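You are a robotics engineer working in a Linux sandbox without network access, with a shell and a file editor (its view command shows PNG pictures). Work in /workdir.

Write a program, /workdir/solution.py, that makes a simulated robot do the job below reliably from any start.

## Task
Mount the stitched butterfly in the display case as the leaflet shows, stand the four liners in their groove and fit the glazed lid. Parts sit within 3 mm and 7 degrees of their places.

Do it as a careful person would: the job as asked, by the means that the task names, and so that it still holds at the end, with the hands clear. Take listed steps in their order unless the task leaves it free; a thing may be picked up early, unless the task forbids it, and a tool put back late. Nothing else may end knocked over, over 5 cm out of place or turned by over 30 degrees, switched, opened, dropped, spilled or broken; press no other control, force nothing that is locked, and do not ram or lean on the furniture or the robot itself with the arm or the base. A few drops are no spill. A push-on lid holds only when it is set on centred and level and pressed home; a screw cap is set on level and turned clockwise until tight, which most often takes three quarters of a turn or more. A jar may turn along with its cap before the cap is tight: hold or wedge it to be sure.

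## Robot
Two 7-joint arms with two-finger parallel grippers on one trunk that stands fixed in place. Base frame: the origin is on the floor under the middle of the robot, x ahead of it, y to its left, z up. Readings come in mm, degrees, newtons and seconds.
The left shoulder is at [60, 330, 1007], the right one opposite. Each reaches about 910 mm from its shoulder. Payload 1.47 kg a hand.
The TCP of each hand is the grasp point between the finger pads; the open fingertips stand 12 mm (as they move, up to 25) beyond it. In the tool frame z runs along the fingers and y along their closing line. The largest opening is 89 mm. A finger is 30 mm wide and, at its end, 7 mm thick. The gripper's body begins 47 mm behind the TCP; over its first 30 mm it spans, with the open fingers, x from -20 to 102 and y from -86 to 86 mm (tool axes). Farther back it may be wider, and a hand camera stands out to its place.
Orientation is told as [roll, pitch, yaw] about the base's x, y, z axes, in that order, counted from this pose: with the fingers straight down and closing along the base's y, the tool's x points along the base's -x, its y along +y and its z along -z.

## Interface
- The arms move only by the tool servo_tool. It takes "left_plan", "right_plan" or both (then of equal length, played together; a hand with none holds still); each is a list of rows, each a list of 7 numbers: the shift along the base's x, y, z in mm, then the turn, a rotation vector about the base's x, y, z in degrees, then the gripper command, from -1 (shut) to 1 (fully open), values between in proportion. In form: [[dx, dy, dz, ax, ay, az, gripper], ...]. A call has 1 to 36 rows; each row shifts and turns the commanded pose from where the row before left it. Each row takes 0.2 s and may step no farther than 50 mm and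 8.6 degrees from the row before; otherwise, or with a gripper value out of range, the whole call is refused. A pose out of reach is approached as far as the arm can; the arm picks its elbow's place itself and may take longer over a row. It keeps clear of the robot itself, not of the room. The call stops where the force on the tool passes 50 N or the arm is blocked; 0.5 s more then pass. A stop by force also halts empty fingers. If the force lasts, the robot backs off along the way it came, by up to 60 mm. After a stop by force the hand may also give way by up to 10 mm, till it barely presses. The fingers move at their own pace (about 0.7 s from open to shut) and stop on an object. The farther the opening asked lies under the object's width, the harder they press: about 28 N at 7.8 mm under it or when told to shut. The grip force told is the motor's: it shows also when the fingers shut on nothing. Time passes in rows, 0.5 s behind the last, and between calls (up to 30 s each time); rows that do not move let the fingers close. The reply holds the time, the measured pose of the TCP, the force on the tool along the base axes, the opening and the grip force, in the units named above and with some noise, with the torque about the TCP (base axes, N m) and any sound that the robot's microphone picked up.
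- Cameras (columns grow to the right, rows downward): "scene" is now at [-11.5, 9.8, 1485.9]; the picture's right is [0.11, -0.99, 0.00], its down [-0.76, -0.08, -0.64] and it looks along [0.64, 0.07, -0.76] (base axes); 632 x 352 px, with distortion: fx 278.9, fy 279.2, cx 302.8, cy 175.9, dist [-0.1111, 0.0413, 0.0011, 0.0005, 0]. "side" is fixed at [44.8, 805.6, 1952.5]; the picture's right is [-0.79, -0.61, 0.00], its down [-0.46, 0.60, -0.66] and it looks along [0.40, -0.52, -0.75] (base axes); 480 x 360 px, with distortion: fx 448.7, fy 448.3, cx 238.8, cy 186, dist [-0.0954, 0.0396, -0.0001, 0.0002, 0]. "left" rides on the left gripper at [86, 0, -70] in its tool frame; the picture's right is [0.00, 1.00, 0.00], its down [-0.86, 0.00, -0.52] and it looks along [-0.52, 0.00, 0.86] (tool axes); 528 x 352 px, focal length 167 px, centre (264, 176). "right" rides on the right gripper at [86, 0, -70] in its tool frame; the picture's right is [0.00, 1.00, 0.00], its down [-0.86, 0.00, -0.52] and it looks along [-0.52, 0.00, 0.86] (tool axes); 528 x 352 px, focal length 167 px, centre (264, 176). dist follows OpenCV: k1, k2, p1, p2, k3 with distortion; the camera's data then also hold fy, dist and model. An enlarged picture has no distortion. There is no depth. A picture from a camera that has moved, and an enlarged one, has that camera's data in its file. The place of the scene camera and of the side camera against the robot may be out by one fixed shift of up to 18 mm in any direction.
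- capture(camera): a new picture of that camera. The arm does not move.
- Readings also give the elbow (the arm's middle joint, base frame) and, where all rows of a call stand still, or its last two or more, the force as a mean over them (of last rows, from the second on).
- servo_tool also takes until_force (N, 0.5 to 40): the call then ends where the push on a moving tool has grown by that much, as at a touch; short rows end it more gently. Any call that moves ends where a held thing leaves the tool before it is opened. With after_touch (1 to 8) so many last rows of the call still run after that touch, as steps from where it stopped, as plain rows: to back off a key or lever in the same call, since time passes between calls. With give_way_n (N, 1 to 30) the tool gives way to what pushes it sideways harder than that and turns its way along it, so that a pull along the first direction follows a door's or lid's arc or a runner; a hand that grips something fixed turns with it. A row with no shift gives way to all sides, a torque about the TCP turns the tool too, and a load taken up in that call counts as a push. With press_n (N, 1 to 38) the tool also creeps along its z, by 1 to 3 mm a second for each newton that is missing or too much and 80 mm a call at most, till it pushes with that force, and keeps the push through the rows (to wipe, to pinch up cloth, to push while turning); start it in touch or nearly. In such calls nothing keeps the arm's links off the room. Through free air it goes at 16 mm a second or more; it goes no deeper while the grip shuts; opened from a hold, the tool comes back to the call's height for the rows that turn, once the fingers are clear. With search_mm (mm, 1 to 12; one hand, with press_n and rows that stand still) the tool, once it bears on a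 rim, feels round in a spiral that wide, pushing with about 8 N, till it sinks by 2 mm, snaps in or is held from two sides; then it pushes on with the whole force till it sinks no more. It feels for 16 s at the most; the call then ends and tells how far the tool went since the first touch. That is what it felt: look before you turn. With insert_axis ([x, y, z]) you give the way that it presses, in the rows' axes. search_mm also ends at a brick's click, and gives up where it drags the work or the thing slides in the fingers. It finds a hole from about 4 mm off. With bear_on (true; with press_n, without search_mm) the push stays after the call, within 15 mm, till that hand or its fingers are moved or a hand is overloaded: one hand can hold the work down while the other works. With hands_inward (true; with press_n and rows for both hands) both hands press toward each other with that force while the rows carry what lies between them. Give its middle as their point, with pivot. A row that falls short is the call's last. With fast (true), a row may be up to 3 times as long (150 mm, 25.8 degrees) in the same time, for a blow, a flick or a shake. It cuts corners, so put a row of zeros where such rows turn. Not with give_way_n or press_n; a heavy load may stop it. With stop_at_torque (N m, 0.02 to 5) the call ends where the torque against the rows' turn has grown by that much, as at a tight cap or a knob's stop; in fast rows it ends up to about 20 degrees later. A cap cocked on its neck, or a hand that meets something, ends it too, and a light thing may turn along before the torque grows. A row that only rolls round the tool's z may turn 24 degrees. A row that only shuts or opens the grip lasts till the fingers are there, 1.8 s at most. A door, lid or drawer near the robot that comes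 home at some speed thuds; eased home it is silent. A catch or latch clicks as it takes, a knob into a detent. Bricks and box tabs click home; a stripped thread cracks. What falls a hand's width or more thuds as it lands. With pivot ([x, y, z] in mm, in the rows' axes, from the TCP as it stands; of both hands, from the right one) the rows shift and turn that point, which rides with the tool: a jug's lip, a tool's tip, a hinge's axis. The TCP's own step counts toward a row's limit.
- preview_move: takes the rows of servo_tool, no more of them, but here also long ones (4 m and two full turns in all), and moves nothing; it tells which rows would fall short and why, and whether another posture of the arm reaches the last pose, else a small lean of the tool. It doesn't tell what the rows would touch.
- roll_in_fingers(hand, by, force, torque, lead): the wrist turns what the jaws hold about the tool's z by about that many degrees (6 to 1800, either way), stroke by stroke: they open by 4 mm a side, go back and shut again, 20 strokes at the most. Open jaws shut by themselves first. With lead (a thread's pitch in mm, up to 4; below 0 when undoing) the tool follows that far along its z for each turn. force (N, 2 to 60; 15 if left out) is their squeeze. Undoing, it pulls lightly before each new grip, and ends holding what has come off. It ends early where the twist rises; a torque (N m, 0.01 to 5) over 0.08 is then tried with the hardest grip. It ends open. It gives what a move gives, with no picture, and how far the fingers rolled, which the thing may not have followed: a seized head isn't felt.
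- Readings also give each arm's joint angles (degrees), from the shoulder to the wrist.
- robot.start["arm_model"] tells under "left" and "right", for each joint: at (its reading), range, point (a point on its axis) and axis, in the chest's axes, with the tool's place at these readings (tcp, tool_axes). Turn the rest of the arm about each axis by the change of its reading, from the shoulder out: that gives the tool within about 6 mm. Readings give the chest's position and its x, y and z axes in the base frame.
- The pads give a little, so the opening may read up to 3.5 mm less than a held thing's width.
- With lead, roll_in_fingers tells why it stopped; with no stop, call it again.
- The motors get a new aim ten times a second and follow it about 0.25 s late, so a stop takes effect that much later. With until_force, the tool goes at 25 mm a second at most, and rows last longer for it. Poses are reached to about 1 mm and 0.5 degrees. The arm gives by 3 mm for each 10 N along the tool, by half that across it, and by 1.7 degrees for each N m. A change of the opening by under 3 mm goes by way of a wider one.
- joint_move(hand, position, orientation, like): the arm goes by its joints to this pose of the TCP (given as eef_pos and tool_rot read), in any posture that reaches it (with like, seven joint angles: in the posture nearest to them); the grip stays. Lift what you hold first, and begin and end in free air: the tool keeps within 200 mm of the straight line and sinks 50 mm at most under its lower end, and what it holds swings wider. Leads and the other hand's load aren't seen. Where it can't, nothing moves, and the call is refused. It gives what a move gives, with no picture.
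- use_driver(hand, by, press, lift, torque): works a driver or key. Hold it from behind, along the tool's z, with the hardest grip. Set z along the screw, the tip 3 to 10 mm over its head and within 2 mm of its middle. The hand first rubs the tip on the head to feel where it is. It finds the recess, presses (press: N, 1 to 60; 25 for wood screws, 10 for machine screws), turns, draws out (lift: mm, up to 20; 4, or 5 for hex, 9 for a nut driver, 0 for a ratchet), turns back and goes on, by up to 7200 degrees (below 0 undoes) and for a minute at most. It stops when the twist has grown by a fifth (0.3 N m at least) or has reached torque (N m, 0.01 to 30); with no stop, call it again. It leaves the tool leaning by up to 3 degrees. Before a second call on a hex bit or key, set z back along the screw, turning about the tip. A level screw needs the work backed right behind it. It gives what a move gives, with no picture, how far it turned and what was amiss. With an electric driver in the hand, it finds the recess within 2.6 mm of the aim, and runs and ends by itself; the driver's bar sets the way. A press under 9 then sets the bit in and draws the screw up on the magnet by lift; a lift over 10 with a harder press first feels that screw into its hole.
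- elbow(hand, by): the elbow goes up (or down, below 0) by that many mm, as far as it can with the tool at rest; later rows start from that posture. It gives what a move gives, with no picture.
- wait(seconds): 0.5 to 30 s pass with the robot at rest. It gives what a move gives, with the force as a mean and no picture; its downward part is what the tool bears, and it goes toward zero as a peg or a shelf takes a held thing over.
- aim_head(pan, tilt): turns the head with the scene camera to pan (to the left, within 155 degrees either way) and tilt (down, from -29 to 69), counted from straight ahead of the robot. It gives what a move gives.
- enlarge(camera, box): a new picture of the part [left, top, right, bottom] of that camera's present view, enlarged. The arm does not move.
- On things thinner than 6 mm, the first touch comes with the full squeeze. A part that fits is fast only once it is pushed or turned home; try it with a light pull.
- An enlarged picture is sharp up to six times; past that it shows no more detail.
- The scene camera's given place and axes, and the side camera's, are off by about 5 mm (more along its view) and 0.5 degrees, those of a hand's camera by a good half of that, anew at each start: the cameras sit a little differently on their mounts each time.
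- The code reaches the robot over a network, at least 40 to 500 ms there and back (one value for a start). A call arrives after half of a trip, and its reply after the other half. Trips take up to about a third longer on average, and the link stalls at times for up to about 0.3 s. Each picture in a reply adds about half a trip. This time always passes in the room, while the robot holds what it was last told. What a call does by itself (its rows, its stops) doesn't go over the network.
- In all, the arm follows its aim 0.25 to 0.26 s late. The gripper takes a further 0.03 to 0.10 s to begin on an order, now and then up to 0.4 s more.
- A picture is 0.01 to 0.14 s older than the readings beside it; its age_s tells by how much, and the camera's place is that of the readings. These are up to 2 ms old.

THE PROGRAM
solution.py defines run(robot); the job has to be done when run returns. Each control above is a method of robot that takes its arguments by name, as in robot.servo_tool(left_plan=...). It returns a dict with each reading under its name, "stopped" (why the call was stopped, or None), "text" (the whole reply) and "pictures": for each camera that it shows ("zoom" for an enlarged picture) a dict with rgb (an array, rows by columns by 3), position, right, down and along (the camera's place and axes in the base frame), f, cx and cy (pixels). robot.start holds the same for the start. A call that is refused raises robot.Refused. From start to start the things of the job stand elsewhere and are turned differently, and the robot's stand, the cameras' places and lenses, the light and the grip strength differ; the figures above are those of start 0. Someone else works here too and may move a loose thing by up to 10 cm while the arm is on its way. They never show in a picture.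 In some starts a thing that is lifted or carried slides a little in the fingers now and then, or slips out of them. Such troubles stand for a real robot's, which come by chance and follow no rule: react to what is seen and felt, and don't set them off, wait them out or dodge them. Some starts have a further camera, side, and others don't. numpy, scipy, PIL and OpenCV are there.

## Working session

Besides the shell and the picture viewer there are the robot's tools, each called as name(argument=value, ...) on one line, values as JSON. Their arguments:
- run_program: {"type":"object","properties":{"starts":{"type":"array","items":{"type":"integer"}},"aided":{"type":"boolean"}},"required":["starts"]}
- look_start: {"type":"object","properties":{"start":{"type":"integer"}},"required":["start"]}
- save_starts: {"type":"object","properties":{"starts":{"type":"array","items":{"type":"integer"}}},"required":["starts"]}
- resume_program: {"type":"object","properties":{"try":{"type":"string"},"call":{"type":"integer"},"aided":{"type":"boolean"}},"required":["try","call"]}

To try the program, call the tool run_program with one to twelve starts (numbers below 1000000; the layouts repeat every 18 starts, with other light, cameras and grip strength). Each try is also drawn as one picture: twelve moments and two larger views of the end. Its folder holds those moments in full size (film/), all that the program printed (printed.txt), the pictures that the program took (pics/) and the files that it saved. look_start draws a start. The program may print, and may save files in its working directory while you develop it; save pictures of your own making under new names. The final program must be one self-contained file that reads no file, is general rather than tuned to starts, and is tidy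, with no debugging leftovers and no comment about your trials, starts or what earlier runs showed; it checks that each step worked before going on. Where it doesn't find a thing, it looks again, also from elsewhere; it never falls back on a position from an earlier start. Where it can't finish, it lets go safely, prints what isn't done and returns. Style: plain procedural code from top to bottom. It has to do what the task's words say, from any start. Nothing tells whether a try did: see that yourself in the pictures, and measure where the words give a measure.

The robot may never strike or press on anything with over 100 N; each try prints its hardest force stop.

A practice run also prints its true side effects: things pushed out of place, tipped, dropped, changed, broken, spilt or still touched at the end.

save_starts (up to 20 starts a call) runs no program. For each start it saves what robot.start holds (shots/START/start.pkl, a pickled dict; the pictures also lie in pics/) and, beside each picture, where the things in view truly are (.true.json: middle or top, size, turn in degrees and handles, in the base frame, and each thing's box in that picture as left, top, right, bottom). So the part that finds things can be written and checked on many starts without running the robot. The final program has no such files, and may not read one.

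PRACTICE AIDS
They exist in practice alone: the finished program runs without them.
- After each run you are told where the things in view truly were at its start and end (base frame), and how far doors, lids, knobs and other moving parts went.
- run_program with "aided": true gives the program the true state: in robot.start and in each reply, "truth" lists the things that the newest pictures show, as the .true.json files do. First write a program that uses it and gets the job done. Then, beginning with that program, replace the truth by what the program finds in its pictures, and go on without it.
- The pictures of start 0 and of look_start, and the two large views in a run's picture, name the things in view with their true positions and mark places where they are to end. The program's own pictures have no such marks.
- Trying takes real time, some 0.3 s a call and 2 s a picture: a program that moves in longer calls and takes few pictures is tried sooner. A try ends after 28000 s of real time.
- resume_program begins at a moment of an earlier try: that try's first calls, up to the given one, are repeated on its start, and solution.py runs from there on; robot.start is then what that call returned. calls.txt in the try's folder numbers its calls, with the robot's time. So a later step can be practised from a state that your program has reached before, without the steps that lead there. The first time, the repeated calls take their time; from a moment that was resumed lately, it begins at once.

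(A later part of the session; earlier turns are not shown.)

View /workdir/pics/a.png

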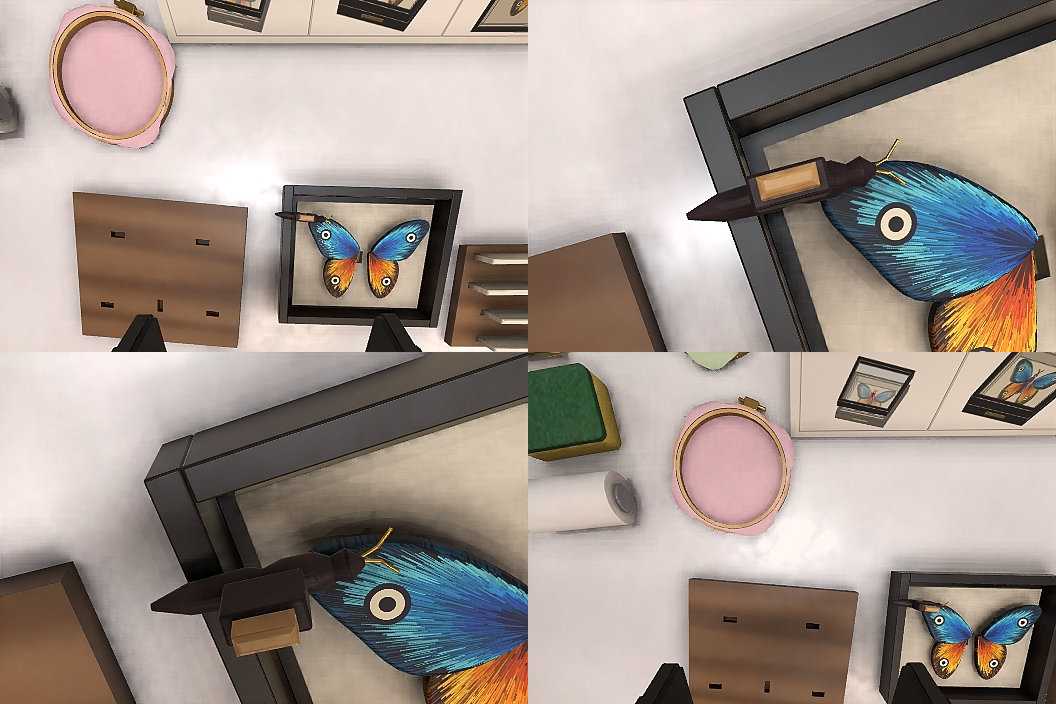

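```bash
cd /workdir/src; wc -l *.py; cat 0_head.py 1_shapes.py
```

```text
   91 0_head.py
  111 1_shapes.py
  160 2_vision.py
  169 3_wings.py
  160 4_robot.py
  262 5_find.py
  219 6_hold.py
  275 7_job.py
 1447 total
"""Mounts the butterfly in the display case, stands the liners in their groove and fits the lid.

Poses are 4x4 matrices in the base frame (mm, degrees). A thing's frame lies in the middle of its underside,
with x along its long side and z up. A hand's frame lies at the TCP, with x along the closing line,
y toward its camera and z back along the fingers.
"""
from itertools import combinations, product

import cv2
import numpy as np
from numpy.linalg import inv, norm
from scipy.ndimage import map_coordinates
from scipy.optimize import least_squares, nnls
from scipy.spatial import ConvexHull
from scipy.spatial.transform import Rotation

STATE = {}


# ---------------------------------------------------------------- geometry

def shift(x=0, y=0, z=0):
    pose = np.eye(4)
    pose[:3, 3] = x, y, z
    return pose


def turn(x=0, y=0, z=0):
    pose = np.eye(4)
    pose[:3, :3] = Rotation.from_rotvec([x, y, z], degrees=True).as_matrix()
    return pose


def carry(pose, points):
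    return np.asarray(points, float) @ pose[:3, :3].T + pose[:3, 3]


def nudged(pose, change):
    return pose @ shift(*change[:3]) @ turn(*change[3:])


def rotvec(matrix):
    return Rotation.from_matrix(matrix[:3, :3]).as_rotvec(degrees=True)


def offset(first, second):
    """The shift and turn that lead from the first pose to the second, in the first one's axes."""
    between = inv(first) @ second
    return np.r_[between[:3, 3], rotvec(between)]


def wrapped(angle, period=360):
    return (angle + period / 2) % period - period / 2


def heading(pose):
    """The part of a pose's turn that goes about the vertical."""
    return np.degrees(np.arctan2(pose[1, 0] - pose[0, 1], pose[0, 0] + pose[1, 1]))


def lean(pose):
    return np.degrees(np.arccos(np.clip(pose[2, 2], -1, 1)))


def upright(pose, z=None):
    return shift(pose[0, 3], pose[1, 3], pose[2, 3] if z is None else z) @ turn(z=heading(pose))


def gap(first, second):
    """The distance between two convex solids."""
    spans = (first[:, None] - second).reshape(-1, 3)
    return nnls(np.vstack([spans.T, np.full(len(spans), 1e4)]), np.array([0, 0, 0, 1e4]), maxiter=1000)[1]


def crowding(firsts, seconds, margin):
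    """By how much, in sum, solids of two lists come nearer to each other than the margin."""
    bounds = [np.array([[solid.min(0), solid.max(0)] for solid in group]) for group in (firsts, seconds)]
    apart = np.maximum(bounds[0][:, None, 0] - bounds[1][:, 1], bounds[1][:, 0] - bounds[0][:, None, 1]).max(2)
    return sum(max(0, margin - gap(firsts[one], seconds[two])) for one, two in np.argwhere(apart < margin))


def solve(misfit, spread, noise):
    """The change that makes the misfits smallest, outliers aside; spread tells how far each unknown may be off."""
    spread = np.asarray(spread, float)
    free = np.eye(len(spread))[spread > 0] * spread

    def costs(unknown):
        error = misfit(unknown @ free) / noise
        return np.r_[np.sign(error) * np.sqrt(np.log1p(error ** 2)), unknown]
    return least_squares(costs, np.zeros(len(free)), method="lm", xtol=1e-4, ftol=1e-4).x @ free


# ---------------------------------------------------------------- the things; a shape is a list of convex solids

def box(xs, ys, zs):
    return np.array([[x, y, z] for x in xs for y in ys for z in zs], float)


def slab(length, width, low, high, x=0, y=0):
    return box((x - length / 2, x + length / 2), (y - width / 2, y + width / 2), {low, high})


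def walls(length, width, thick, low, high):
    return ([slab(length, thick, low, high, y=side * (width - thick) / 2) for side in (-1, 1)]
            + [slab(thick, width, low, high, x=side * (length - thick) / 2) for side in (-1, 1)])


def ring(radius, count=16):
    angles = np.arange(count) * 2 * np.pi / count
    return radius * np.stack([np.cos(angles), np.sin(angles), 0 * angles], 1)


def spindle(*stations):
    return np.vstack([ring(radius)[:, [0, 2, 1]] * [1, 1, 1.2] + [0, y, 28] for y, radius in stations])


def wing(side, colour, top, outline, eye, root, slot, grip, width):
    """A wing from the measures of the left one; side is 1 for that and -1 for its mirror image."""
    mirror = np.array([side, 1, 1])
    outline = np.c_[np.reshape(outline, (-1, 2)), np.zeros(len(outline) // 2)] * mirror
    return {"kind": "wing", "hand": "left", "pattern": (colour, 48, 28, 0, 26), "top": top, "outline": outline,
            "shape": [np.vstack([outline + [0, 0, top], outline + [0, 0, top - 6]]), slab(20, 12, 8, top - 6), slab(14, 5, 0, 8)],
            "eye": [*eye, 0] * mirror, "root": [*root, 0] * mirror, "seat": shift(side * slot[0], slot[1], FLOOR),
            "foot": slab(14, 5, 0, 0), "rim": PAD, "heel": (shift(z=min(top - 7, 16)) @ turn(z=90) @ turn(x=180), 12), "width": width,
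            "grip": shift(side * grip[0], grip[1], top - grip[2]) @ turn(z=side * grip[3])}


def liner(length, row, seat, rim):
    return {"kind": "liner", "hand": "right", "top": 37, "length": length, "stand": shift(0, row, GROOVE), "seat": seat, "rim": rim,
            "foot": slab(length, 6, 0, 0),
            "shape": [np.vstack([slab(length, 6, 1, 36), slab(length - 2, 4, 0, 37)])],
            "strip": np.vstack([slab(length, 6, 36, 36), slab(length - 2, 4, 37, 37)]),
            "heel": (shift(z=12) @ turn(z=90) @ turn(x=180), 6), "grip": shift(z=28) @ turn(z=90), "width": 6}


GROOVE, FLOOR, PAD, WALL, LINED = 4.5, 6, 14, 32, 42
HIND = {"colour": "orange", "top": 19, "eye": (-5.25, -7.8), "root": (17.2, 25), "slot": (-24.8, -18.8),
        "grip": (-0.9, 5.2, 7.5, -8.5), "width": 35,
        "outline": (18.5, 26, 19, 23, 13.8, -9.8, 10, -19.7, 5, -26.8, -0.8, -29.4, -6.5, -26.8, -12, -20.8,
                    -16, -12.5, -18.6, 2.2, -17.5, 11, -13.8, 17.4, 15.5, 26.5)}
FORE = {"colour": "blue", "top": 26, "eye": (-9.3, 4.8), "root": (29.9, -14.7), "slot": (-38.15, 22.65),
        "grip": (0.2, -2.7, 5.5, 48), "width": 37.5,
        "outline": (30.9, -13.1, 23.5, 1.2, 14.7, 10, 3.7, 18.2, -7.3, 22.6, -18.3, 24.5, -24.8, 23, -28.2, 16.8,
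                    -12.3, -15.1, -6.2, -20.6, 0.4, -22.5, 9.2, -22.7, 19.1, -20.6, 27.9, -16.4)}
THINGS = {
    "left hind wing": wing(1, **HIND),
    "right hind wing": wing(-1, **HIND),
    "left fore wing": wing(1, **FORE),
    "right fore wing": wing(-1, **FORE),
    "body": {"kind": "body", "hand": "left", "top": 34, "seat": shift(z=FLOOR), "rim": PAD, "grip": shift(z=23.5), "width": 10,
             "pattern": ("plum", 48, 8, 0, 30), "foot": slab(5, 14, 0, 0), "heel": (shift(z=16) @ turn(x=180), 8),
             "shape": [spindle((-30.1, 0.85), (-19.6, 4), (-4.3, 4.6), (0.6, 3.65)),
                       spindle((0.6, 3.65), (5.2, 4.95), (13, 4.8), (17.6, 2.8)),
                       spindle((17.6, 2.8), (21.2, 4.1), (25.2, 0.85)),
                       slab(7.9, 19.8, 7.9, 26), np.vstack([slab(5, 13.6, 1, 7.9), slab(3, 11.6, 0, 0)])]},
    "far liner": liner(169, 54, shift(0, 66.75, GROOVE), WALL),
    "near liner": liner(169, 18, shift(0, -66.75, GROOVE), WALL),
    "left liner": liner(126, -18, shift(-81.75, 0, GROOVE) @ turn(z=90), LINED),
    "right liner": liner(126, -54, shift(81.75, 0, GROOVE) @ turn(z=90), LINED),
    "lid": {"kind": "lid", "hand": "right", "top": 28, "seat": shift(z=WALL), "rim": LINED, "foot": slab(172, 142, 0, 0),
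            "shape": walls(190, 160, 9, 0.5, 28), "grip": shift(0, -75.5, 17) @ turn(z=90), "width": 9,
            "pattern": ("dark", 190, 160, 10, 16)},
    "case": {"kind": "case", "pattern": ("dark", 190, 160, 10, 16),
             "shape": [np.vstack(parts) for parts in zip(walls(190.3, 160.3, 10, PAD, WALL), walls(190.3, 160.3, 16.6, PAD, PAD),
                                                         walls(190.3, 160.3, 0.1, 0, 0))]
             + [slab(14.6, 5.6, PAD, PAD, side * x, y) for x, y in (HIND["slot"], FORE["slot"]) for side in (-1, 1)]
             + [slab(5.6, 14.6, PAD, PAD)]},
    "block": {"kind": "block", "shape": [slab(190, 132, 0, 14)], "pattern": ("brown", 190, 132, 0, 14)},
    "board": {"kind": "board", "shape": [slab(200, 180, 0, 14)], "pattern": ("brown", 200, 180, 0, 14)},
}
WINGS, LINERS = [[name for name in THINGS if name.endswith(kind)] for kind in ("wing", "liner")]


def solids(name, pose):
    return [carry(pose, solid) for solid in THINGS[name]["shape"]]


def corners(name, pose):
    return np.vstack(solids(name, pose))


def middle(name, pose):
    points = corners(name, np.eye(4))
    return carry(pose, (points.min(0) + points.max(0)) / 2)


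def finger_length(width):
    """How far the fingertips stand beyond the TCP at this opening."""
    return np.interp(width, [0, 22, 44, 62, 89], [24.6, 25, 23.8, 20.8, 12])


def gripper(pose, width):
    tip, pad = -finger_length(width), width / 2
    half = [box((pad, pad + 6.5), (-16, 16), (tip, tip + 40)), box((pad, pad + 13), (-9, 9), (tip + 7, tip + 45)),
            np.vstack([box((pad, pad + 16), (-10, 10), [tip + 40]), box((pad + 5, pad / 1.5 + 58), (-10, 10), [tip + 70])])]
    return [carry(pose, solid * [side, 1, 1]) for solid in half for side in (-1, 1)]



def housing(pose):
    """Solids around a hand's camera and its body."""
    return [carry(pose, slab(40, 40, 55, 90, y=90)), carry(pose, np.vstack([ring(40, 8) + [0, 0, 50], ring(55, 8) + [0, 0, 250]]))]
```

```bash
cd /workdir/src; cat 2_vision.py
```

```text
# ---------------------------------------------------------------- pictures

def read_picture(shot, camera):
    given = shift(*shot["position"])
    given[:3, :3] = Rotation.from_matrix(np.stack([shot["right"], shot["down"], shot["along"]], 1)).as_matrix()
    rgb = cv2.GaussianBlur(shot["rgb"].astype(np.float32), (0, 0), 0.6)
    return {"given": given, "pose": nudged(given, STATE["mount"][camera]), "f": shot["f"],
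            "centre": np.array([shot["cx"], shot["cy"]]) - 0.5, "rgb": rgb, "gray": rgb.mean(2), "blockers": []}


def shaded(pics, weights):
    """The pictures, with their brightness mixed from red, green and blue in this way."""
    return [{**pic, "gray": pic["rgb"] @ np.float32(weights)} for pic in pics]


def without(pics, covered):
    """The pictures, with what these solids cover left out of any fit."""
    return [{**pic, "blockers": pic["blockers"] + covered} for pic in pics]


def project(pic, points):
    seen = carry(inv(pic["pose"]), points)
    return pic["centre"] + pic["f"] * seen[..., :2] / np.maximum(seen[..., 2:], 5)


def on_plane(pic, pixels, plane):
    """Where the rays through these pixels meet the plane z = 0 of a frame, in that frame."""
    camera = inv(plane) @ pic["pose"]
    rays = np.c_[(pixels - pic["centre"]) / pic["f"], np.ones(len(pixels))] @ camera[:3, :3].T
    return camera[:3, 3] - rays * camera[2, 3] / rays[:, 2:]


def plan_grid(half, step):
    """The points of a square plan view that reaches so far from a frame's origin."""
    ticks = np.arange(-round(half / step), round(half / step) + 1) * step
    return np.stack(np.broadcast_arrays(ticks[None], -ticks[:, None], 0.0), -1)


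def plan_view(pic, plane, grid):
    pixels = project(pic, carry(plane, grid)).astype(np.float32)
    return cv2.remap(pic["rgb"], pixels[..., 0], pixels[..., 1], cv2.INTER_LINEAR, borderValue=(np.nan,) * 3)


def hull(pic, solid):
    """A solid's outline in a picture: the corners' numbers, their pixels and the outward normals of the sides."""
    pixels = project(pic, solid)
    order = cv2.convexHull(pixels.astype(np.float32), returnPoints=False).ravel()
    sides = np.roll(pixels[order], -1, 0) - pixels[order]
    return order, pixels[order], sides[:, ::-1] * [1, -1] / (norm(sides, axis=1)[:, None] + 1e-9)


def outside(outline, pixels):
    _, corners, normals = outline
    return (pixels @ normals.T - (corners * normals).sum(1)).max(1)


def outline_points(shape, cover, pose, pic):
    """Points along a shape's outline where nothing covers it, their outward normals and the size of a pixel there."""
    hulls = [hull(pic, carry(pose, solid)) for solid in shape]
    points, normals, owners = [], [], []
    for number, (solid, (order, _, out)) in enumerate(zip(shape, hulls)):
        for first, second, normal in zip(solid[order], solid[np.roll(order, -1)], out):
            count = round(0.9 * norm(second - first) ** 0.65)
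            points += [first + (second - first) * (k + 1) / (count + 1) for k in range(count)]
            normals += [normal] * count
            owners += [number] * count
    points, normals = np.array(points), np.array(normals)
    pixels = project(pic, carry(pose, points))
    size = carry(inv(pic["pose"]) @ pose, points)[:, 2] / pic["f"]
    seen = (size > 0) & (pixels > 4).all(1) & (pixels < np.array(pic["gray"].shape[::-1]) - 5).all(1)
    for number, outline in enumerate(hulls):
        seen &= (outside(outline, pixels + 2 * normals) > 0) | (np.array(owners) == number)
    for solid in pic["blockers"] + [carry(pose, solid) for solid in cover]:
        seen &= outside(hull(pic, solid), pixels) * size > 1
    return points[seen], normals[seen], size[seen]


def contrast(pic, pixels, outward, tone):
    """The step in brightness across these pixels. Tone is -1 for a dark thing, 1 for a light one, 0 for either."""
    inner, outer = [map_coordinates(pic["gray"], (pixels + side * outward).T[::-1], order=1, mode="nearest").T for side in (-1, 1)]
    return np.maximum(tone * (inner - outer), 0) if tone else np.abs(inner - outer)


def edge_marks(shape, tone, cover, pose, pic, reach):
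    """Looks for edges across a shape's outline, so far to either side."""
    points, normals, size = outline_points(shape, cover, pose, pic)
    pixels = project(pic, carry(pose, points))
    steps = np.linspace(-1, 1, 41) * np.maximum(reach / size, 2.5)[:, None]
    rise = contrast(pic, pixels[:, None] + normals[:, None] * steps[..., None], 0.8 * normals[:, None], tone)
    best = (rise * (1 - 0.4 * np.linspace(-1, 1, 41) ** 2)).argmax(1)
    peak, place = [values[np.arange(len(points)), best][:, None] for values in (rise, steps)]
    weight = np.maximum(rise - 0.6 * peak, 0) * (np.abs(steps - place) < 2.5) + 1e-9
    found = pixels + normals * ((weight * steps).sum(1) / weight.sum(1))[:, None]
    sharp = (peak[:, 0] > 5) & (best > 0) & (best < 40)
    return {"points": points[sharp], "normals": normals[sharp], "found": found[sharp], "size": size[sharp],
            "sought": len(points)}


def edge_misfit(marks, pose, pic):
    return ((project(pic, carry(pose, marks["points"])) - marks["found"]) * marks["normals"]).sum(1) * marks["size"]


def fit(outlines, pose, pics, spread, reach):
    """Draws outlines (shape, tone, cover) onto their edges in the pictures. Gives the pose and the share that matches."""
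    for now in [r for r in (16, 10, 6, 4, 2.5, 1.5, 1) if r <= reach]:
        marks = [(edge_marks(*outline, pose, pic, now), pic) for outline in outlines for pic in pics]
        pose = nudged(pose, solve(lambda change: np.concatenate(
            [edge_misfit(m, nudged(pose, change), pic) for m, pic in marks]), spread, now / 5))
    hits = sum((np.abs(edge_misfit(m, pose, pic)) < 0.35 + m["size"] / 2).sum() for m, pic in marks)
    return pose, hits / max(20, sum(m["sought"] for m, _ in marks))


def tint(view, pic, colour):
    """How well each point in a view of a picture has this colour, from 0 to 1."""
    white = np.median(pic["rgb"][pic["gray"] >= np.percentile(pic["gray"], 65)], 0)
    red, green, blue = np.moveaxis(np.nan_to_num(view / white, nan=0.7), 2, 0)
    warmth = (red - blue) / (red + blue + 0.05)
    amounts = {"dark": [(0.47 - np.maximum(red, blue)) / 0.15, (0.27 - np.abs(warmth)) / 0.08],
               "plum": [(0.38 - red) / 0.1, ((red - green) / (red + green + 0.02) - 0.015) / 0.04, (0.2 - warmth) / 0.08],
               "brown": [(warmth - 0.04) / 0.08, (0.68 - green) / 0.1, (red - 0.2) / 0.08],
               "pale": [(green - 0.33) / 0.1, (0.27 - np.abs(warmth)) / 0.05],
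               "orange": [(warmth - 0.33) / 0.12, (red - 0.4) / 0.15],
               "blue": [(-warmth - 0.08) / 0.12]}[colour]
    return np.clip(np.min(amounts, 0), 0, 1).astype(np.float32)


def front_edge(pic):
    """How far ahead of the robot the light table top begins."""
    points = np.stack(np.broadcast_arrays(np.arange(200.0, 700, 2)[:, None], np.arange(-520.0, 400, 10), STATE["table"]), -1)
    light = np.percentile(np.nan_to_num(plan_view(pic, shift(), points)).min(2), 80, axis=1)
    return points[light < 0.8 * np.median(light[-40:]), 0, 0].max(initial=200)


def sightings(name, pic, around, half):
    """Rough poses of what has a thing's colour and size in a picture, the best first."""
    colour, length, width, band, height = THINGS[name]["pattern"]
    step, margin = (4, 20) if length > 100 else (2, 8)
    plane = shift(around[0], around[1], STATE["table"] + height)
    grid, small = plan_grid(half + length / 2, step), plan_grid(0.7 * length + 2 * margin, step)
    values = tint(plan_view(pic, plane, grid), pic, colour)
    headings, scores = np.arange(-180, 0, 5), []
    for angle in headings:
        local = carry(turn(z=-angle), small)[..., :2]
        beyond = np.abs(local) - [length / 2, width / 2]
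        depth, end = beyond.max(2), beyond.argmax(2)
        border = (depth > 0.5 * margin) & (depth < 1.5 * margin)
        regions = [(depth < 0) & (depth > -(band or width))]
        regions += [border | (depth < -band - margin)] if band else [
            border & (end == axis) & (side * local[..., axis] > 0) for axis in (0, 1) for side in (-1, 1)]
        own, *near = [cv2.filter2D(values, -1, np.float32(region / region.sum())) for region in regions]
        scores.append(own - (np.max(near, 0) + np.mean(near, 0)) / 2)
    on_table = (norm(grid, axis=2) < half) & (grid[..., 0] + around[0] > STATE["edge"] + 10)
    best, poses = np.max(scores, 0) * on_table, []
    while len(poses) < 4 and best.max() > 0.2:
        spot = np.unravel_index(best.argmax(), best.shape)
        poses.append(plane @ shift(*grid[spot][:2], -height) @ turn(z=headings[np.argmax([s[spot] for s in scores])]))
        best[norm(grid - grid[spot], axis=2) < 0.85 * length] = 0
    return poses
```

```bash
cd /workdir/src; cat 3_wings.py
```

```text
# ---------------------------------------------------------------- the stitching of the wings

def stitches(pic, face, region):
    """Distinct spots of the stitching, seen on a plane within a polygon: their pixels and their looks."""
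    grid = plan_grid(48, 0.2)
    view = np.nan_to_num(plan_view(pic, face, grid)).mean(2)
    view -= cv2.GaussianBlur(view, (0, 0), 8)
    view /= np.sqrt(cv2.GaussianBlur(view ** 2, (0, 0), 12) + 16)
    mask = np.zeros(view.shape, np.uint8)
    cv2.fillConvexPoly(mask, cv2.convexHull(np.int32(region[:, :2] * [5, -5] + 240)), 255)
    spots, looks = cv2.SIFT_create(1500, enable_precise_upscale=True).detectAndCompute(
        np.clip(128 + 45 * view, 0, 255).astype(np.uint8), mask)
    places = (np.array([[*spot.pt, 240] for spot in spots]).reshape(-1, 3) - 240) * [0.2, -0.2, 0]
    return {"places": places, "pixels": project(pic, carry(face, places)), "looks": looks}


def pair_up(first, second):
    """The numbers of the spots that are alike in two sets and agree on one flat surface."""
    if min(len(first["places"]), len(second["places"])) < 12:
        return [], []
    pairs = np.array([[best.queryIdx, best.trainIdx] for best, rival
                      in cv2.BFMatcher().knnMatch(first["looks"], second["looks"], k=2)
                      if best.distance < 0.82 * rival.distance], int).reshape(-1, 2)
    pairs = pairs[np.unique(second["places"][pairs[:, 1]].round(1), axis=0, return_index=True)[1]]
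    if len(pairs) < 12:
        return [], []
    _, agree = cv2.findHomography(first["places"][pairs[:, 0], :2], second["places"][pairs[:, 1], :2], cv2.RANSAC, 0.5)
    return pairs[agree.ravel() > 0].T


def surface(pics, face, region):
    """The plane of a wing's face from two pictures, or None."""
    for _ in range(2):
        first, second = [stitches(pic, face, region) for pic in pics]
        ones, twos = pair_up(first, second)
        if len(ones) < 12:
            return None
        face = nudged(face, solve(lambda change: (
            on_plane(pics[0], first["pixels"][ones], nudged(face, change))
            - on_plane(pics[1], second["pixels"][twos], nudged(face, change)))[:, :2].ravel(), [0, 0, 30, 60, 60, 0], 0.4))
    return face


def read_wing(pic, face, names):
    """Tells which wing lies on this plane, by its eye and the fan of its stitches. Gives its name and pose, or None."""
    grid = plan_grid(80, 0.2)
    gray = np.nan_to_num(plan_view(pic, face, grid)).min(2)
    radius = norm(plan_grid(6.2, 0.2), axis=2)
    likeness = cv2.matchTemplate(gray[200:-200, 200:-200], np.float32((radius > 2.25) & (radius < 4.7)), cv2.TM_CCOEFF_NORMED)
    spot = np.array(np.unravel_index(likeness.argmax(), likeness.shape)) + 200 + len(radius) // 2
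    eye, share = fit([([ring(4.7)], 1, [])], face @ shift(*grid[tuple(spot)]), [pic], [1, 1, 0, 0, 0, 0], 1)
    if likeness.max() < 0.55 or share < 0.6:
        return None
    gray = np.nan_to_num(plan_view(pic, eye, plan_grid(50, 0.2))).mean(2)
    slope = cv2.Scharr(gray, -1, 1, 0) - 1j * cv2.Scharr(gray, -1, 0, 1)
    real, imaginary, power = [cv2.GaussianBlur(part, (0, 0), 4) for part in ((slope ** 2).real, (slope ** 2).imag, np.abs(slope) ** 2)]
    grain = -(real + 1j * imaginary) / (power + 0.05 * np.median(power[150:350, 150:350]) + 100)
    angles, options = np.radians(np.arange(0, 360, 0.2)), []
    for name in names:
        thing = THINGS[name]
        polygon = np.float32(thing["outline"][:, :2])
        points = np.array([point for point in plan_grid(30, 1.5).reshape(-1, 3)
                           if cv2.pointPolygonTest(polygon, tuple(point[:2]), True) > 2 and norm(point - thing["eye"]) > 8])
        fan = (points - thing["root"]) @ [1, 1j, 0]
        places = np.outer(np.exp(1j * angles), (points - thing["eye"]) @ [1, 1j, 0])
        seen = map_coordinates(grain, [250 - 5 * places.imag, 250 + 5 * places.real], order=1)
        agree = (seen * np.conj(np.outer(np.exp(1j * angles), fan / np.abs(fan)) ** 2)).real.mean(1)
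        options.append((agree.max(), name, np.degrees(angles[agree.argmax()])))
    agree, name, angle = max(options)
    thing = THINGS[name]
    return (name, eye @ turn(z=angle) @ shift(*-thing["eye"][:2], -thing["top"])) if agree > 0.58 else None


def learn_wing(name, pose, pic):
    STATE["stitches"][name] = stitches(pic, pose @ shift(z=THINGS[name]["top"]), THINGS[name]["outline"] * 0.93)


def match_misfit(matches, face):
    return np.concatenate([(project(pic, carry(face @ side, places)) - pixels).ravel() * norm(face[:3, 3] - pic["pose"][:3, 3]) / pic["f"]
                           for places, pixels, side, pic in matches])


def follow_wing(name, pose, pics):
    """The pose of a wing whose stitching, the same on both faces, has been learnt; None if no picture shows it near this pose."""
    known, thing = STATE["stitches"][name], THINGS[name]
    face = pose @ shift(z=thing["top"])
    for region in (ring(45), thing["outline"]):
        matches = []
        for pic in pics:
            side = shift(z=-6 if carry(inv(face), pic["pose"][:3, 3])[2] < 0 else 0)
            seen = stitches(pic, face @ side, region)
            ones, twos = pair_up(known, seen)
            if len(ones) >= 12:
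                matches.append((known["places"][ones], seen["pixels"][twos], side, pic))
        if not matches:
            return None
        places, pixels, side, pic = max(matches, key=lambda match: len(match[0]))
        _, spins, shifts, _ = cv2.solvePnPGeneric(places, (pixels - pic["centre"]) / pic["f"], np.eye(3), None, flags=cv2.SOLVEPNP_IPPE)
        faces = [face] + [pic["pose"] @ shift(*place.ravel()) @ turn(*np.degrees(spin.ravel())) @ inv(side)
                          for spin, place in zip(spins, shifts) if np.isfinite([spin, place]).all()]
        for noise in (5, 0.2):
            faces = [nudged(face, solve(lambda change: match_misfit(matches, nudged(face, change)), [30] * 6, noise)) for face in faces]
        face = min(faces, key=lambda face: np.abs(match_misfit(matches, face)).mean())
    return face @ shift(z=-thing["top"])


def match_wing(name, spot, pic):
    """The pose of a learnt wing that lies at any slant near a spot, or None."""
    facing = shift(*spot - pic["pose"][:3, 3]) @ pic["pose"] @ turn(x=180)
    for slant, count in ((0, 1), (45, 4), (180, 1), (135, 4), (65, 7)):
        for angle in np.arange(count) * 180 / count:
            pose = follow_wing(name, facing @ turn(z=angle) @ turn(x=slant) @ shift(z=-THINGS[name]["top"]), [pic])
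            if pose is not None:
                return pose
    return None


# ---------------------------------------------------------------- liners that lie loose

def straight_edges(first, second):
    """The ends of the long straight edges just over the table that two pictures may have in common."""
    sights = []
    for pic in (first, second):
        lines = cv2.createLineSegmentDetector(quant=1).detect(np.uint8(pic["gray"]))[0]
        ends = np.zeros((0, 2, 2)) if lines is None else lines.reshape(-1, 2, 2)
        ends = (ends[norm(ends[:, 0] - ends[:, 1], axis=1) > 55] - pic["centre"]) / pic["f"]
        sights.append(np.dstack([ends, np.ones((len(ends), 2))]) @ pic["pose"][:3, :3].T)
    start, base = first["pose"][:3, 3], second["pose"][:3, 3] - first["pose"][:3, 3]
    for one, two in product(*sights):
        here = start + one * (base @ np.cross(*two) / (one @ np.cross(*two)))[:, None]
        there = start + base - two * (base @ np.cross(*one) / (two @ np.cross(*one)))[:, None]
        ends = np.vstack([here, there])
        ends = ends[np.argsort(ends @ (here[1] - here[0]))]
        overlap = norm(here[1] - here[0]) + norm(there[1] - there[0]) - norm(ends[3] - ends[0])
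        if np.abs(ends[:, 2] - STATE["table"] - 38).max() < 42 and overlap > 20:
            yield ends[[0, 3]]


def likeness(name, poses, pic):
    """How much a picture looks like a liner at each of these poses: edges along its outline, and pale within."""
    half = THINGS[name]["length"] / 2
    lines = np.array([np.linspace([-0.9 * half, y, z], [0.9 * half, y, z], 9)
                      for y, z in ((-3, 1), (3, 1), (-3, 36), (3, 36), (0, 9), (0, 18), (0, 28))]
                     + [np.linspace([x, y, 4], [x, y, 33], 9) for x in (-half, half) for y in (-3, 3)])
    pixels = project(pic, np.einsum("nij,lkj->nlki", poses[:, :3, :3], lines) + poses[:, None, None, :3, 3])
    along = pixels[:, :, -1:] - pixels[:, :, :1]
    across = along[..., ::-1] * [1, -1] / norm(along, axis=-1, keepdims=True)
    steps = np.minimum(contrast(pic, pixels, 2 * across, 0) / 14, 1).mean(2)
    sides = np.take_along_axis(steps, np.argsort((pixels[:, :4, 4] * across[:, :1, 0]).sum(2))[:, [0, 3]], 1)
    pale = map_coordinates(pic["pale"], pixels[:, 4:7].T[::-1], order=1).mean((0, 1))
    return pale * (sides.sum(1) + (steps[:, 7:9].max(1) + steps[:, 9:].max(1)) / 2) / 3


def liner_guesses(name, pics):
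    """Poses of a liner that has one of the straight edges in these pictures, with their likeness, the best first."""
    pics = [{**pic, "pale": tint(pic["rgb"], pic, "pale")} for pic in shaded(pics, [0, 0, 1])]
    rolls = np.array([turn(x=roll) @ shift(0, y, -36) for roll in range(0, 360, 10) for y in (-3, 3)])
    guesses = []
    for first, last in [edge for pair in combinations(pics, 2) for edge in straight_edges(*pair)]:
        x, y, z = last - first
        spare = (THINGS[name]["length"] - norm(last - first)) / 2
        edge = shift(*(first + last) / 2) @ turn(z=np.degrees(np.arctan2(y, x))) @ turn(y=-np.degrees(np.arctan2(z, np.hypot(x, y))))
        poses = np.concatenate([edge @ shift(slide) @ rolls for slide in (-spare, 0, spare)])
        poses = poses[(poses @ [0, 0, 18.5, 1])[:, 2] > STATE["table"]]
        if spare > -3 and len(poses):
            shares = np.mean([likeness(name, poses, pic) for pic in pics], 0)
            guesses.append((poses[shares.argmax()], shares.max()))
    return sorted(guesses, key=lambda guess: -guess[1])
```

```bash
cd /workdir/src; cat 4_robot.py
```

```text
# ---------------------------------------------------------------- moving and looking

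SIDE = {"left": 1, "right": -1}
OTHER = {"left": "right", "right": "left"}


class Unfinished(Exception):
    """The job can't be taken further."""


def order(control, **arguments):
    reply = getattr(STATE["robot"], control)(**arguments)
    STATE["read"].update(reply)
    return reply


def hand_pose(hand):
    pose = shift(*STATE["read"][hand + "_eef_pos"])
    pose[:3, :3] = Rotation.from_euler("xyz", STATE["read"][hand + "_tool_rot"], degrees=True).as_matrix()
    return pose @ turn(z=90)


def opening(hand):
    return STATE["read"][hand + "_width"]


def twist(hand, pose):
    """How far the wrist is turned from where its camera stands ahead of it."""
    return wrapped(heading(pose) + 90 + 35 * SIDE[hand]) - 35 * SIDE[hand]


def shoulder(hand):
    return np.array([60, 330 * SIDE[hand], 1007])


def spare_reach(hand, pose):
    flange = carry(pose, [0, 0, 247]) - shoulder(hand)
    along = flange @ pose[:3, 2]
    return 649 - np.hypot(norm(flange - along * pose[:3, 2]) - 76, along)


def strain(hand, pose):
    """A measure of how awkward a pose is for the arm."""
    turned = abs(twist(hand, pose) + 35 * SIDE[hand])
    return max(0, 25 - spare_reach(hand, pose)) + max(0, turned - 135) + 0.02 * turned


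def rows_between(hand, start, goal, step):
    first, last = [np.r_[pose[:3, 3], rotvec(turn(z=-heading(pose)) @ pose), twist(hand, pose) - 90] for pose in (start, goal)]
    if abs(last[6] - first[6]) > 345:
        last[6] = first[6] + wrapped(last[6] - first[6])
    change = last - first
    count = int(np.ceil(max(norm(change[:3]) / step, (norm(change[3:6]) + abs(change[6])) / min(8, step / 2.5), 1)))
    way = [turn(z=between[6]) @ turn(*between[3:6]) for between in np.linspace(first, last, count + 1)]
    return [[*change[:3] / count, *rotvec(after @ inv(before))] for before, after in zip(way, way[1:])]


def move(hand, goals, width=None, step=45, rest=1, **options):
    """Leads the hand through these poses, with its fingers told to this width. Tells whether nothing stopped it."""
    if width is not None:
        STATE["width"][hand] = width
    way = [hand_pose(hand), *goals]
    rows = [row for start, goal in zip(way, goals) for row in rows_between(hand, start, goal, step)] + [[0] * 6] * rest
    rows = [[*map(float, row), float(np.clip(STATE["width"][hand] / 44.5 - 1, -1, 1))] for row in rows]
    return not any(order("servo_tool", **{hand + "_plan": rows[first:first + 36]}, **options)["stopped"]
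                   for first in range(0, len(rows), 36))


def set_fingers(hand, width):
    move(hand, [], width, rest=3)


def rise(hand, by, step=15, **options):
    return move(hand, [shift(z=by) @ hand_pose(hand)], step=step, rest=0, **options)


def travel(hand, goal, width=None, clear=100, step=45):
    """Goes up, across and down, with the TCP at least so high over the table on the way across."""
    start, low = hand_pose(hand), STATE["table"] + clear
    way = [shift(z=low - pose[2, 3]) @ pose for pose in (start, goal) if pose[2, 3] < low - 2]
    move(hand, way * int(norm(goal[:2, 3] - start[:2, 3]) > 8 or norm(offset(start, goal)[3:]) > 8) + [goal], width, step)
    joints = STATE["read"][hand + "_joint angles"]
    if abs(joints[2]) > 30 and joints[1] > 20 and lean(goal) < 30:
        order("elbow", hand=hand, by=150)
    return norm(offset(hand_pose(hand), goal)) < 8


def settle(hand, goal, points, within):
    """Corrects the hand's pose until these points, given in its frame, are over their places."""
    for _ in range(6):
        error = carry(goal, points) - carry(hand_pose(hand), points)
        if norm(error * [1, 1, 0.4], axis=1).max() < within:
            break
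        move(hand, [goal], step=8, rest=2)


def contorted(hand):
    joints = STATE["read"][hand + "_joint angles"]
    return abs(joints[2]) > 90 or abs(joints[4]) > 90 or joints[5] < -5


def park(hand):
    """Takes the arm to its side, in its natural posture."""
    place = shift(360, 440 * SIDE[hand], STATE["table"] + 280) @ turn(z=-90)
    if hand_pose(hand)[2, 3] < STATE["table"] + 140:
        rise(hand, STATE["table"] + 170 - hand_pose(hand)[2, 3], 30)
    for _ in range(2):
        if norm(offset(hand_pose(hand), place)) > 10 or contorted(hand):
            try:
                order("joint_move", hand=hand, position=place[:3, 3].tolist(), orientation=[0, 0, 180], like=[0, -10, 0, 120, 0, 50, 0])
            except STATE["robot"].Refused:
                travel(hand, place)


def make_ready(hand):
    park(OTHER[hand])
    if contorted(hand):
        park(hand)


def arm(hand):
    """Solids around the hand's body and the forearm."""
    pose, ball = hand_pose(hand), np.vstack([ring(60, 8), ring(60, 8)[:, [2, 0, 1]], ring(60, 8)[:, [1, 2, 0]]])
    wrist = carry(pose, [0, 0, 247])
    return housing(pose) + [np.vstack([wrist + 1.5 * ball, STATE["read"][hand + "_elbow"] + 1.5 * ball])]


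def look(camera, points):
    """An enlarged picture of these points."""
    whole = STATE["whole"][camera]
    given = hand_pose(camera) @ STATE["wrist"][camera] if camera in SIDE else whole["given"]
    size = np.array(whole["gray"].shape[::-1])
    pixels = np.clip(project({**whole, "pose": nudged(given, STATE["mount"][camera])}, points), 0, size)
    extent = size * np.clip((np.ptp(pixels, axis=0) / size).max(), 0.17, 0.95)
    corner = np.clip((pixels.min(0) + pixels.max(0) - extent) / 2, 0, size - extent)
    frame = [int(value) for value in (*corner, *(corner + extent))]
    pic = read_picture(order("enlarge", camera=camera, box=frame)["pictures"]["zoom"], camera)
    if camera in SIDE:
        pic["hand"] = pic["given"] @ inv(STATE["wrist"][camera])
        pic["blockers"] = gripper(pic["hand"], opening(camera))
    else:
        pic["blockers"] = [solid for hand in SIDE for solid in gripper(hand_pose(hand), opening(hand)) + arm(hand)]
    return pic


def look_at(camera, name, pose):
    points = corners(name, pose)
    return look(camera, 1.25 * points - 0.25 * points.mean(0))


def look_down(hand, target, radius, height, ahead=0, tilt=18, swing=0):
    """A picture of a spot from the hand's camera, placed so high over it and so far beyond it."""
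    pose = turn(z=swing - 90) @ turn(x=tilt)
    pose[:3, 3] = target + carry(turn(z=swing - 90), [0, ahead, height]) - (pose @ STATE["wrist"][hand])[:3, 3]
    while spare_reach(hand, pose) < 15:
        pose[:2, 3] += 0.01 * (shoulder(hand) - pose[:3, 3])[:2]
    make_ready(hand)
    travel(hand, pose, 89)
    return look(hand, target + ring(radius))
```

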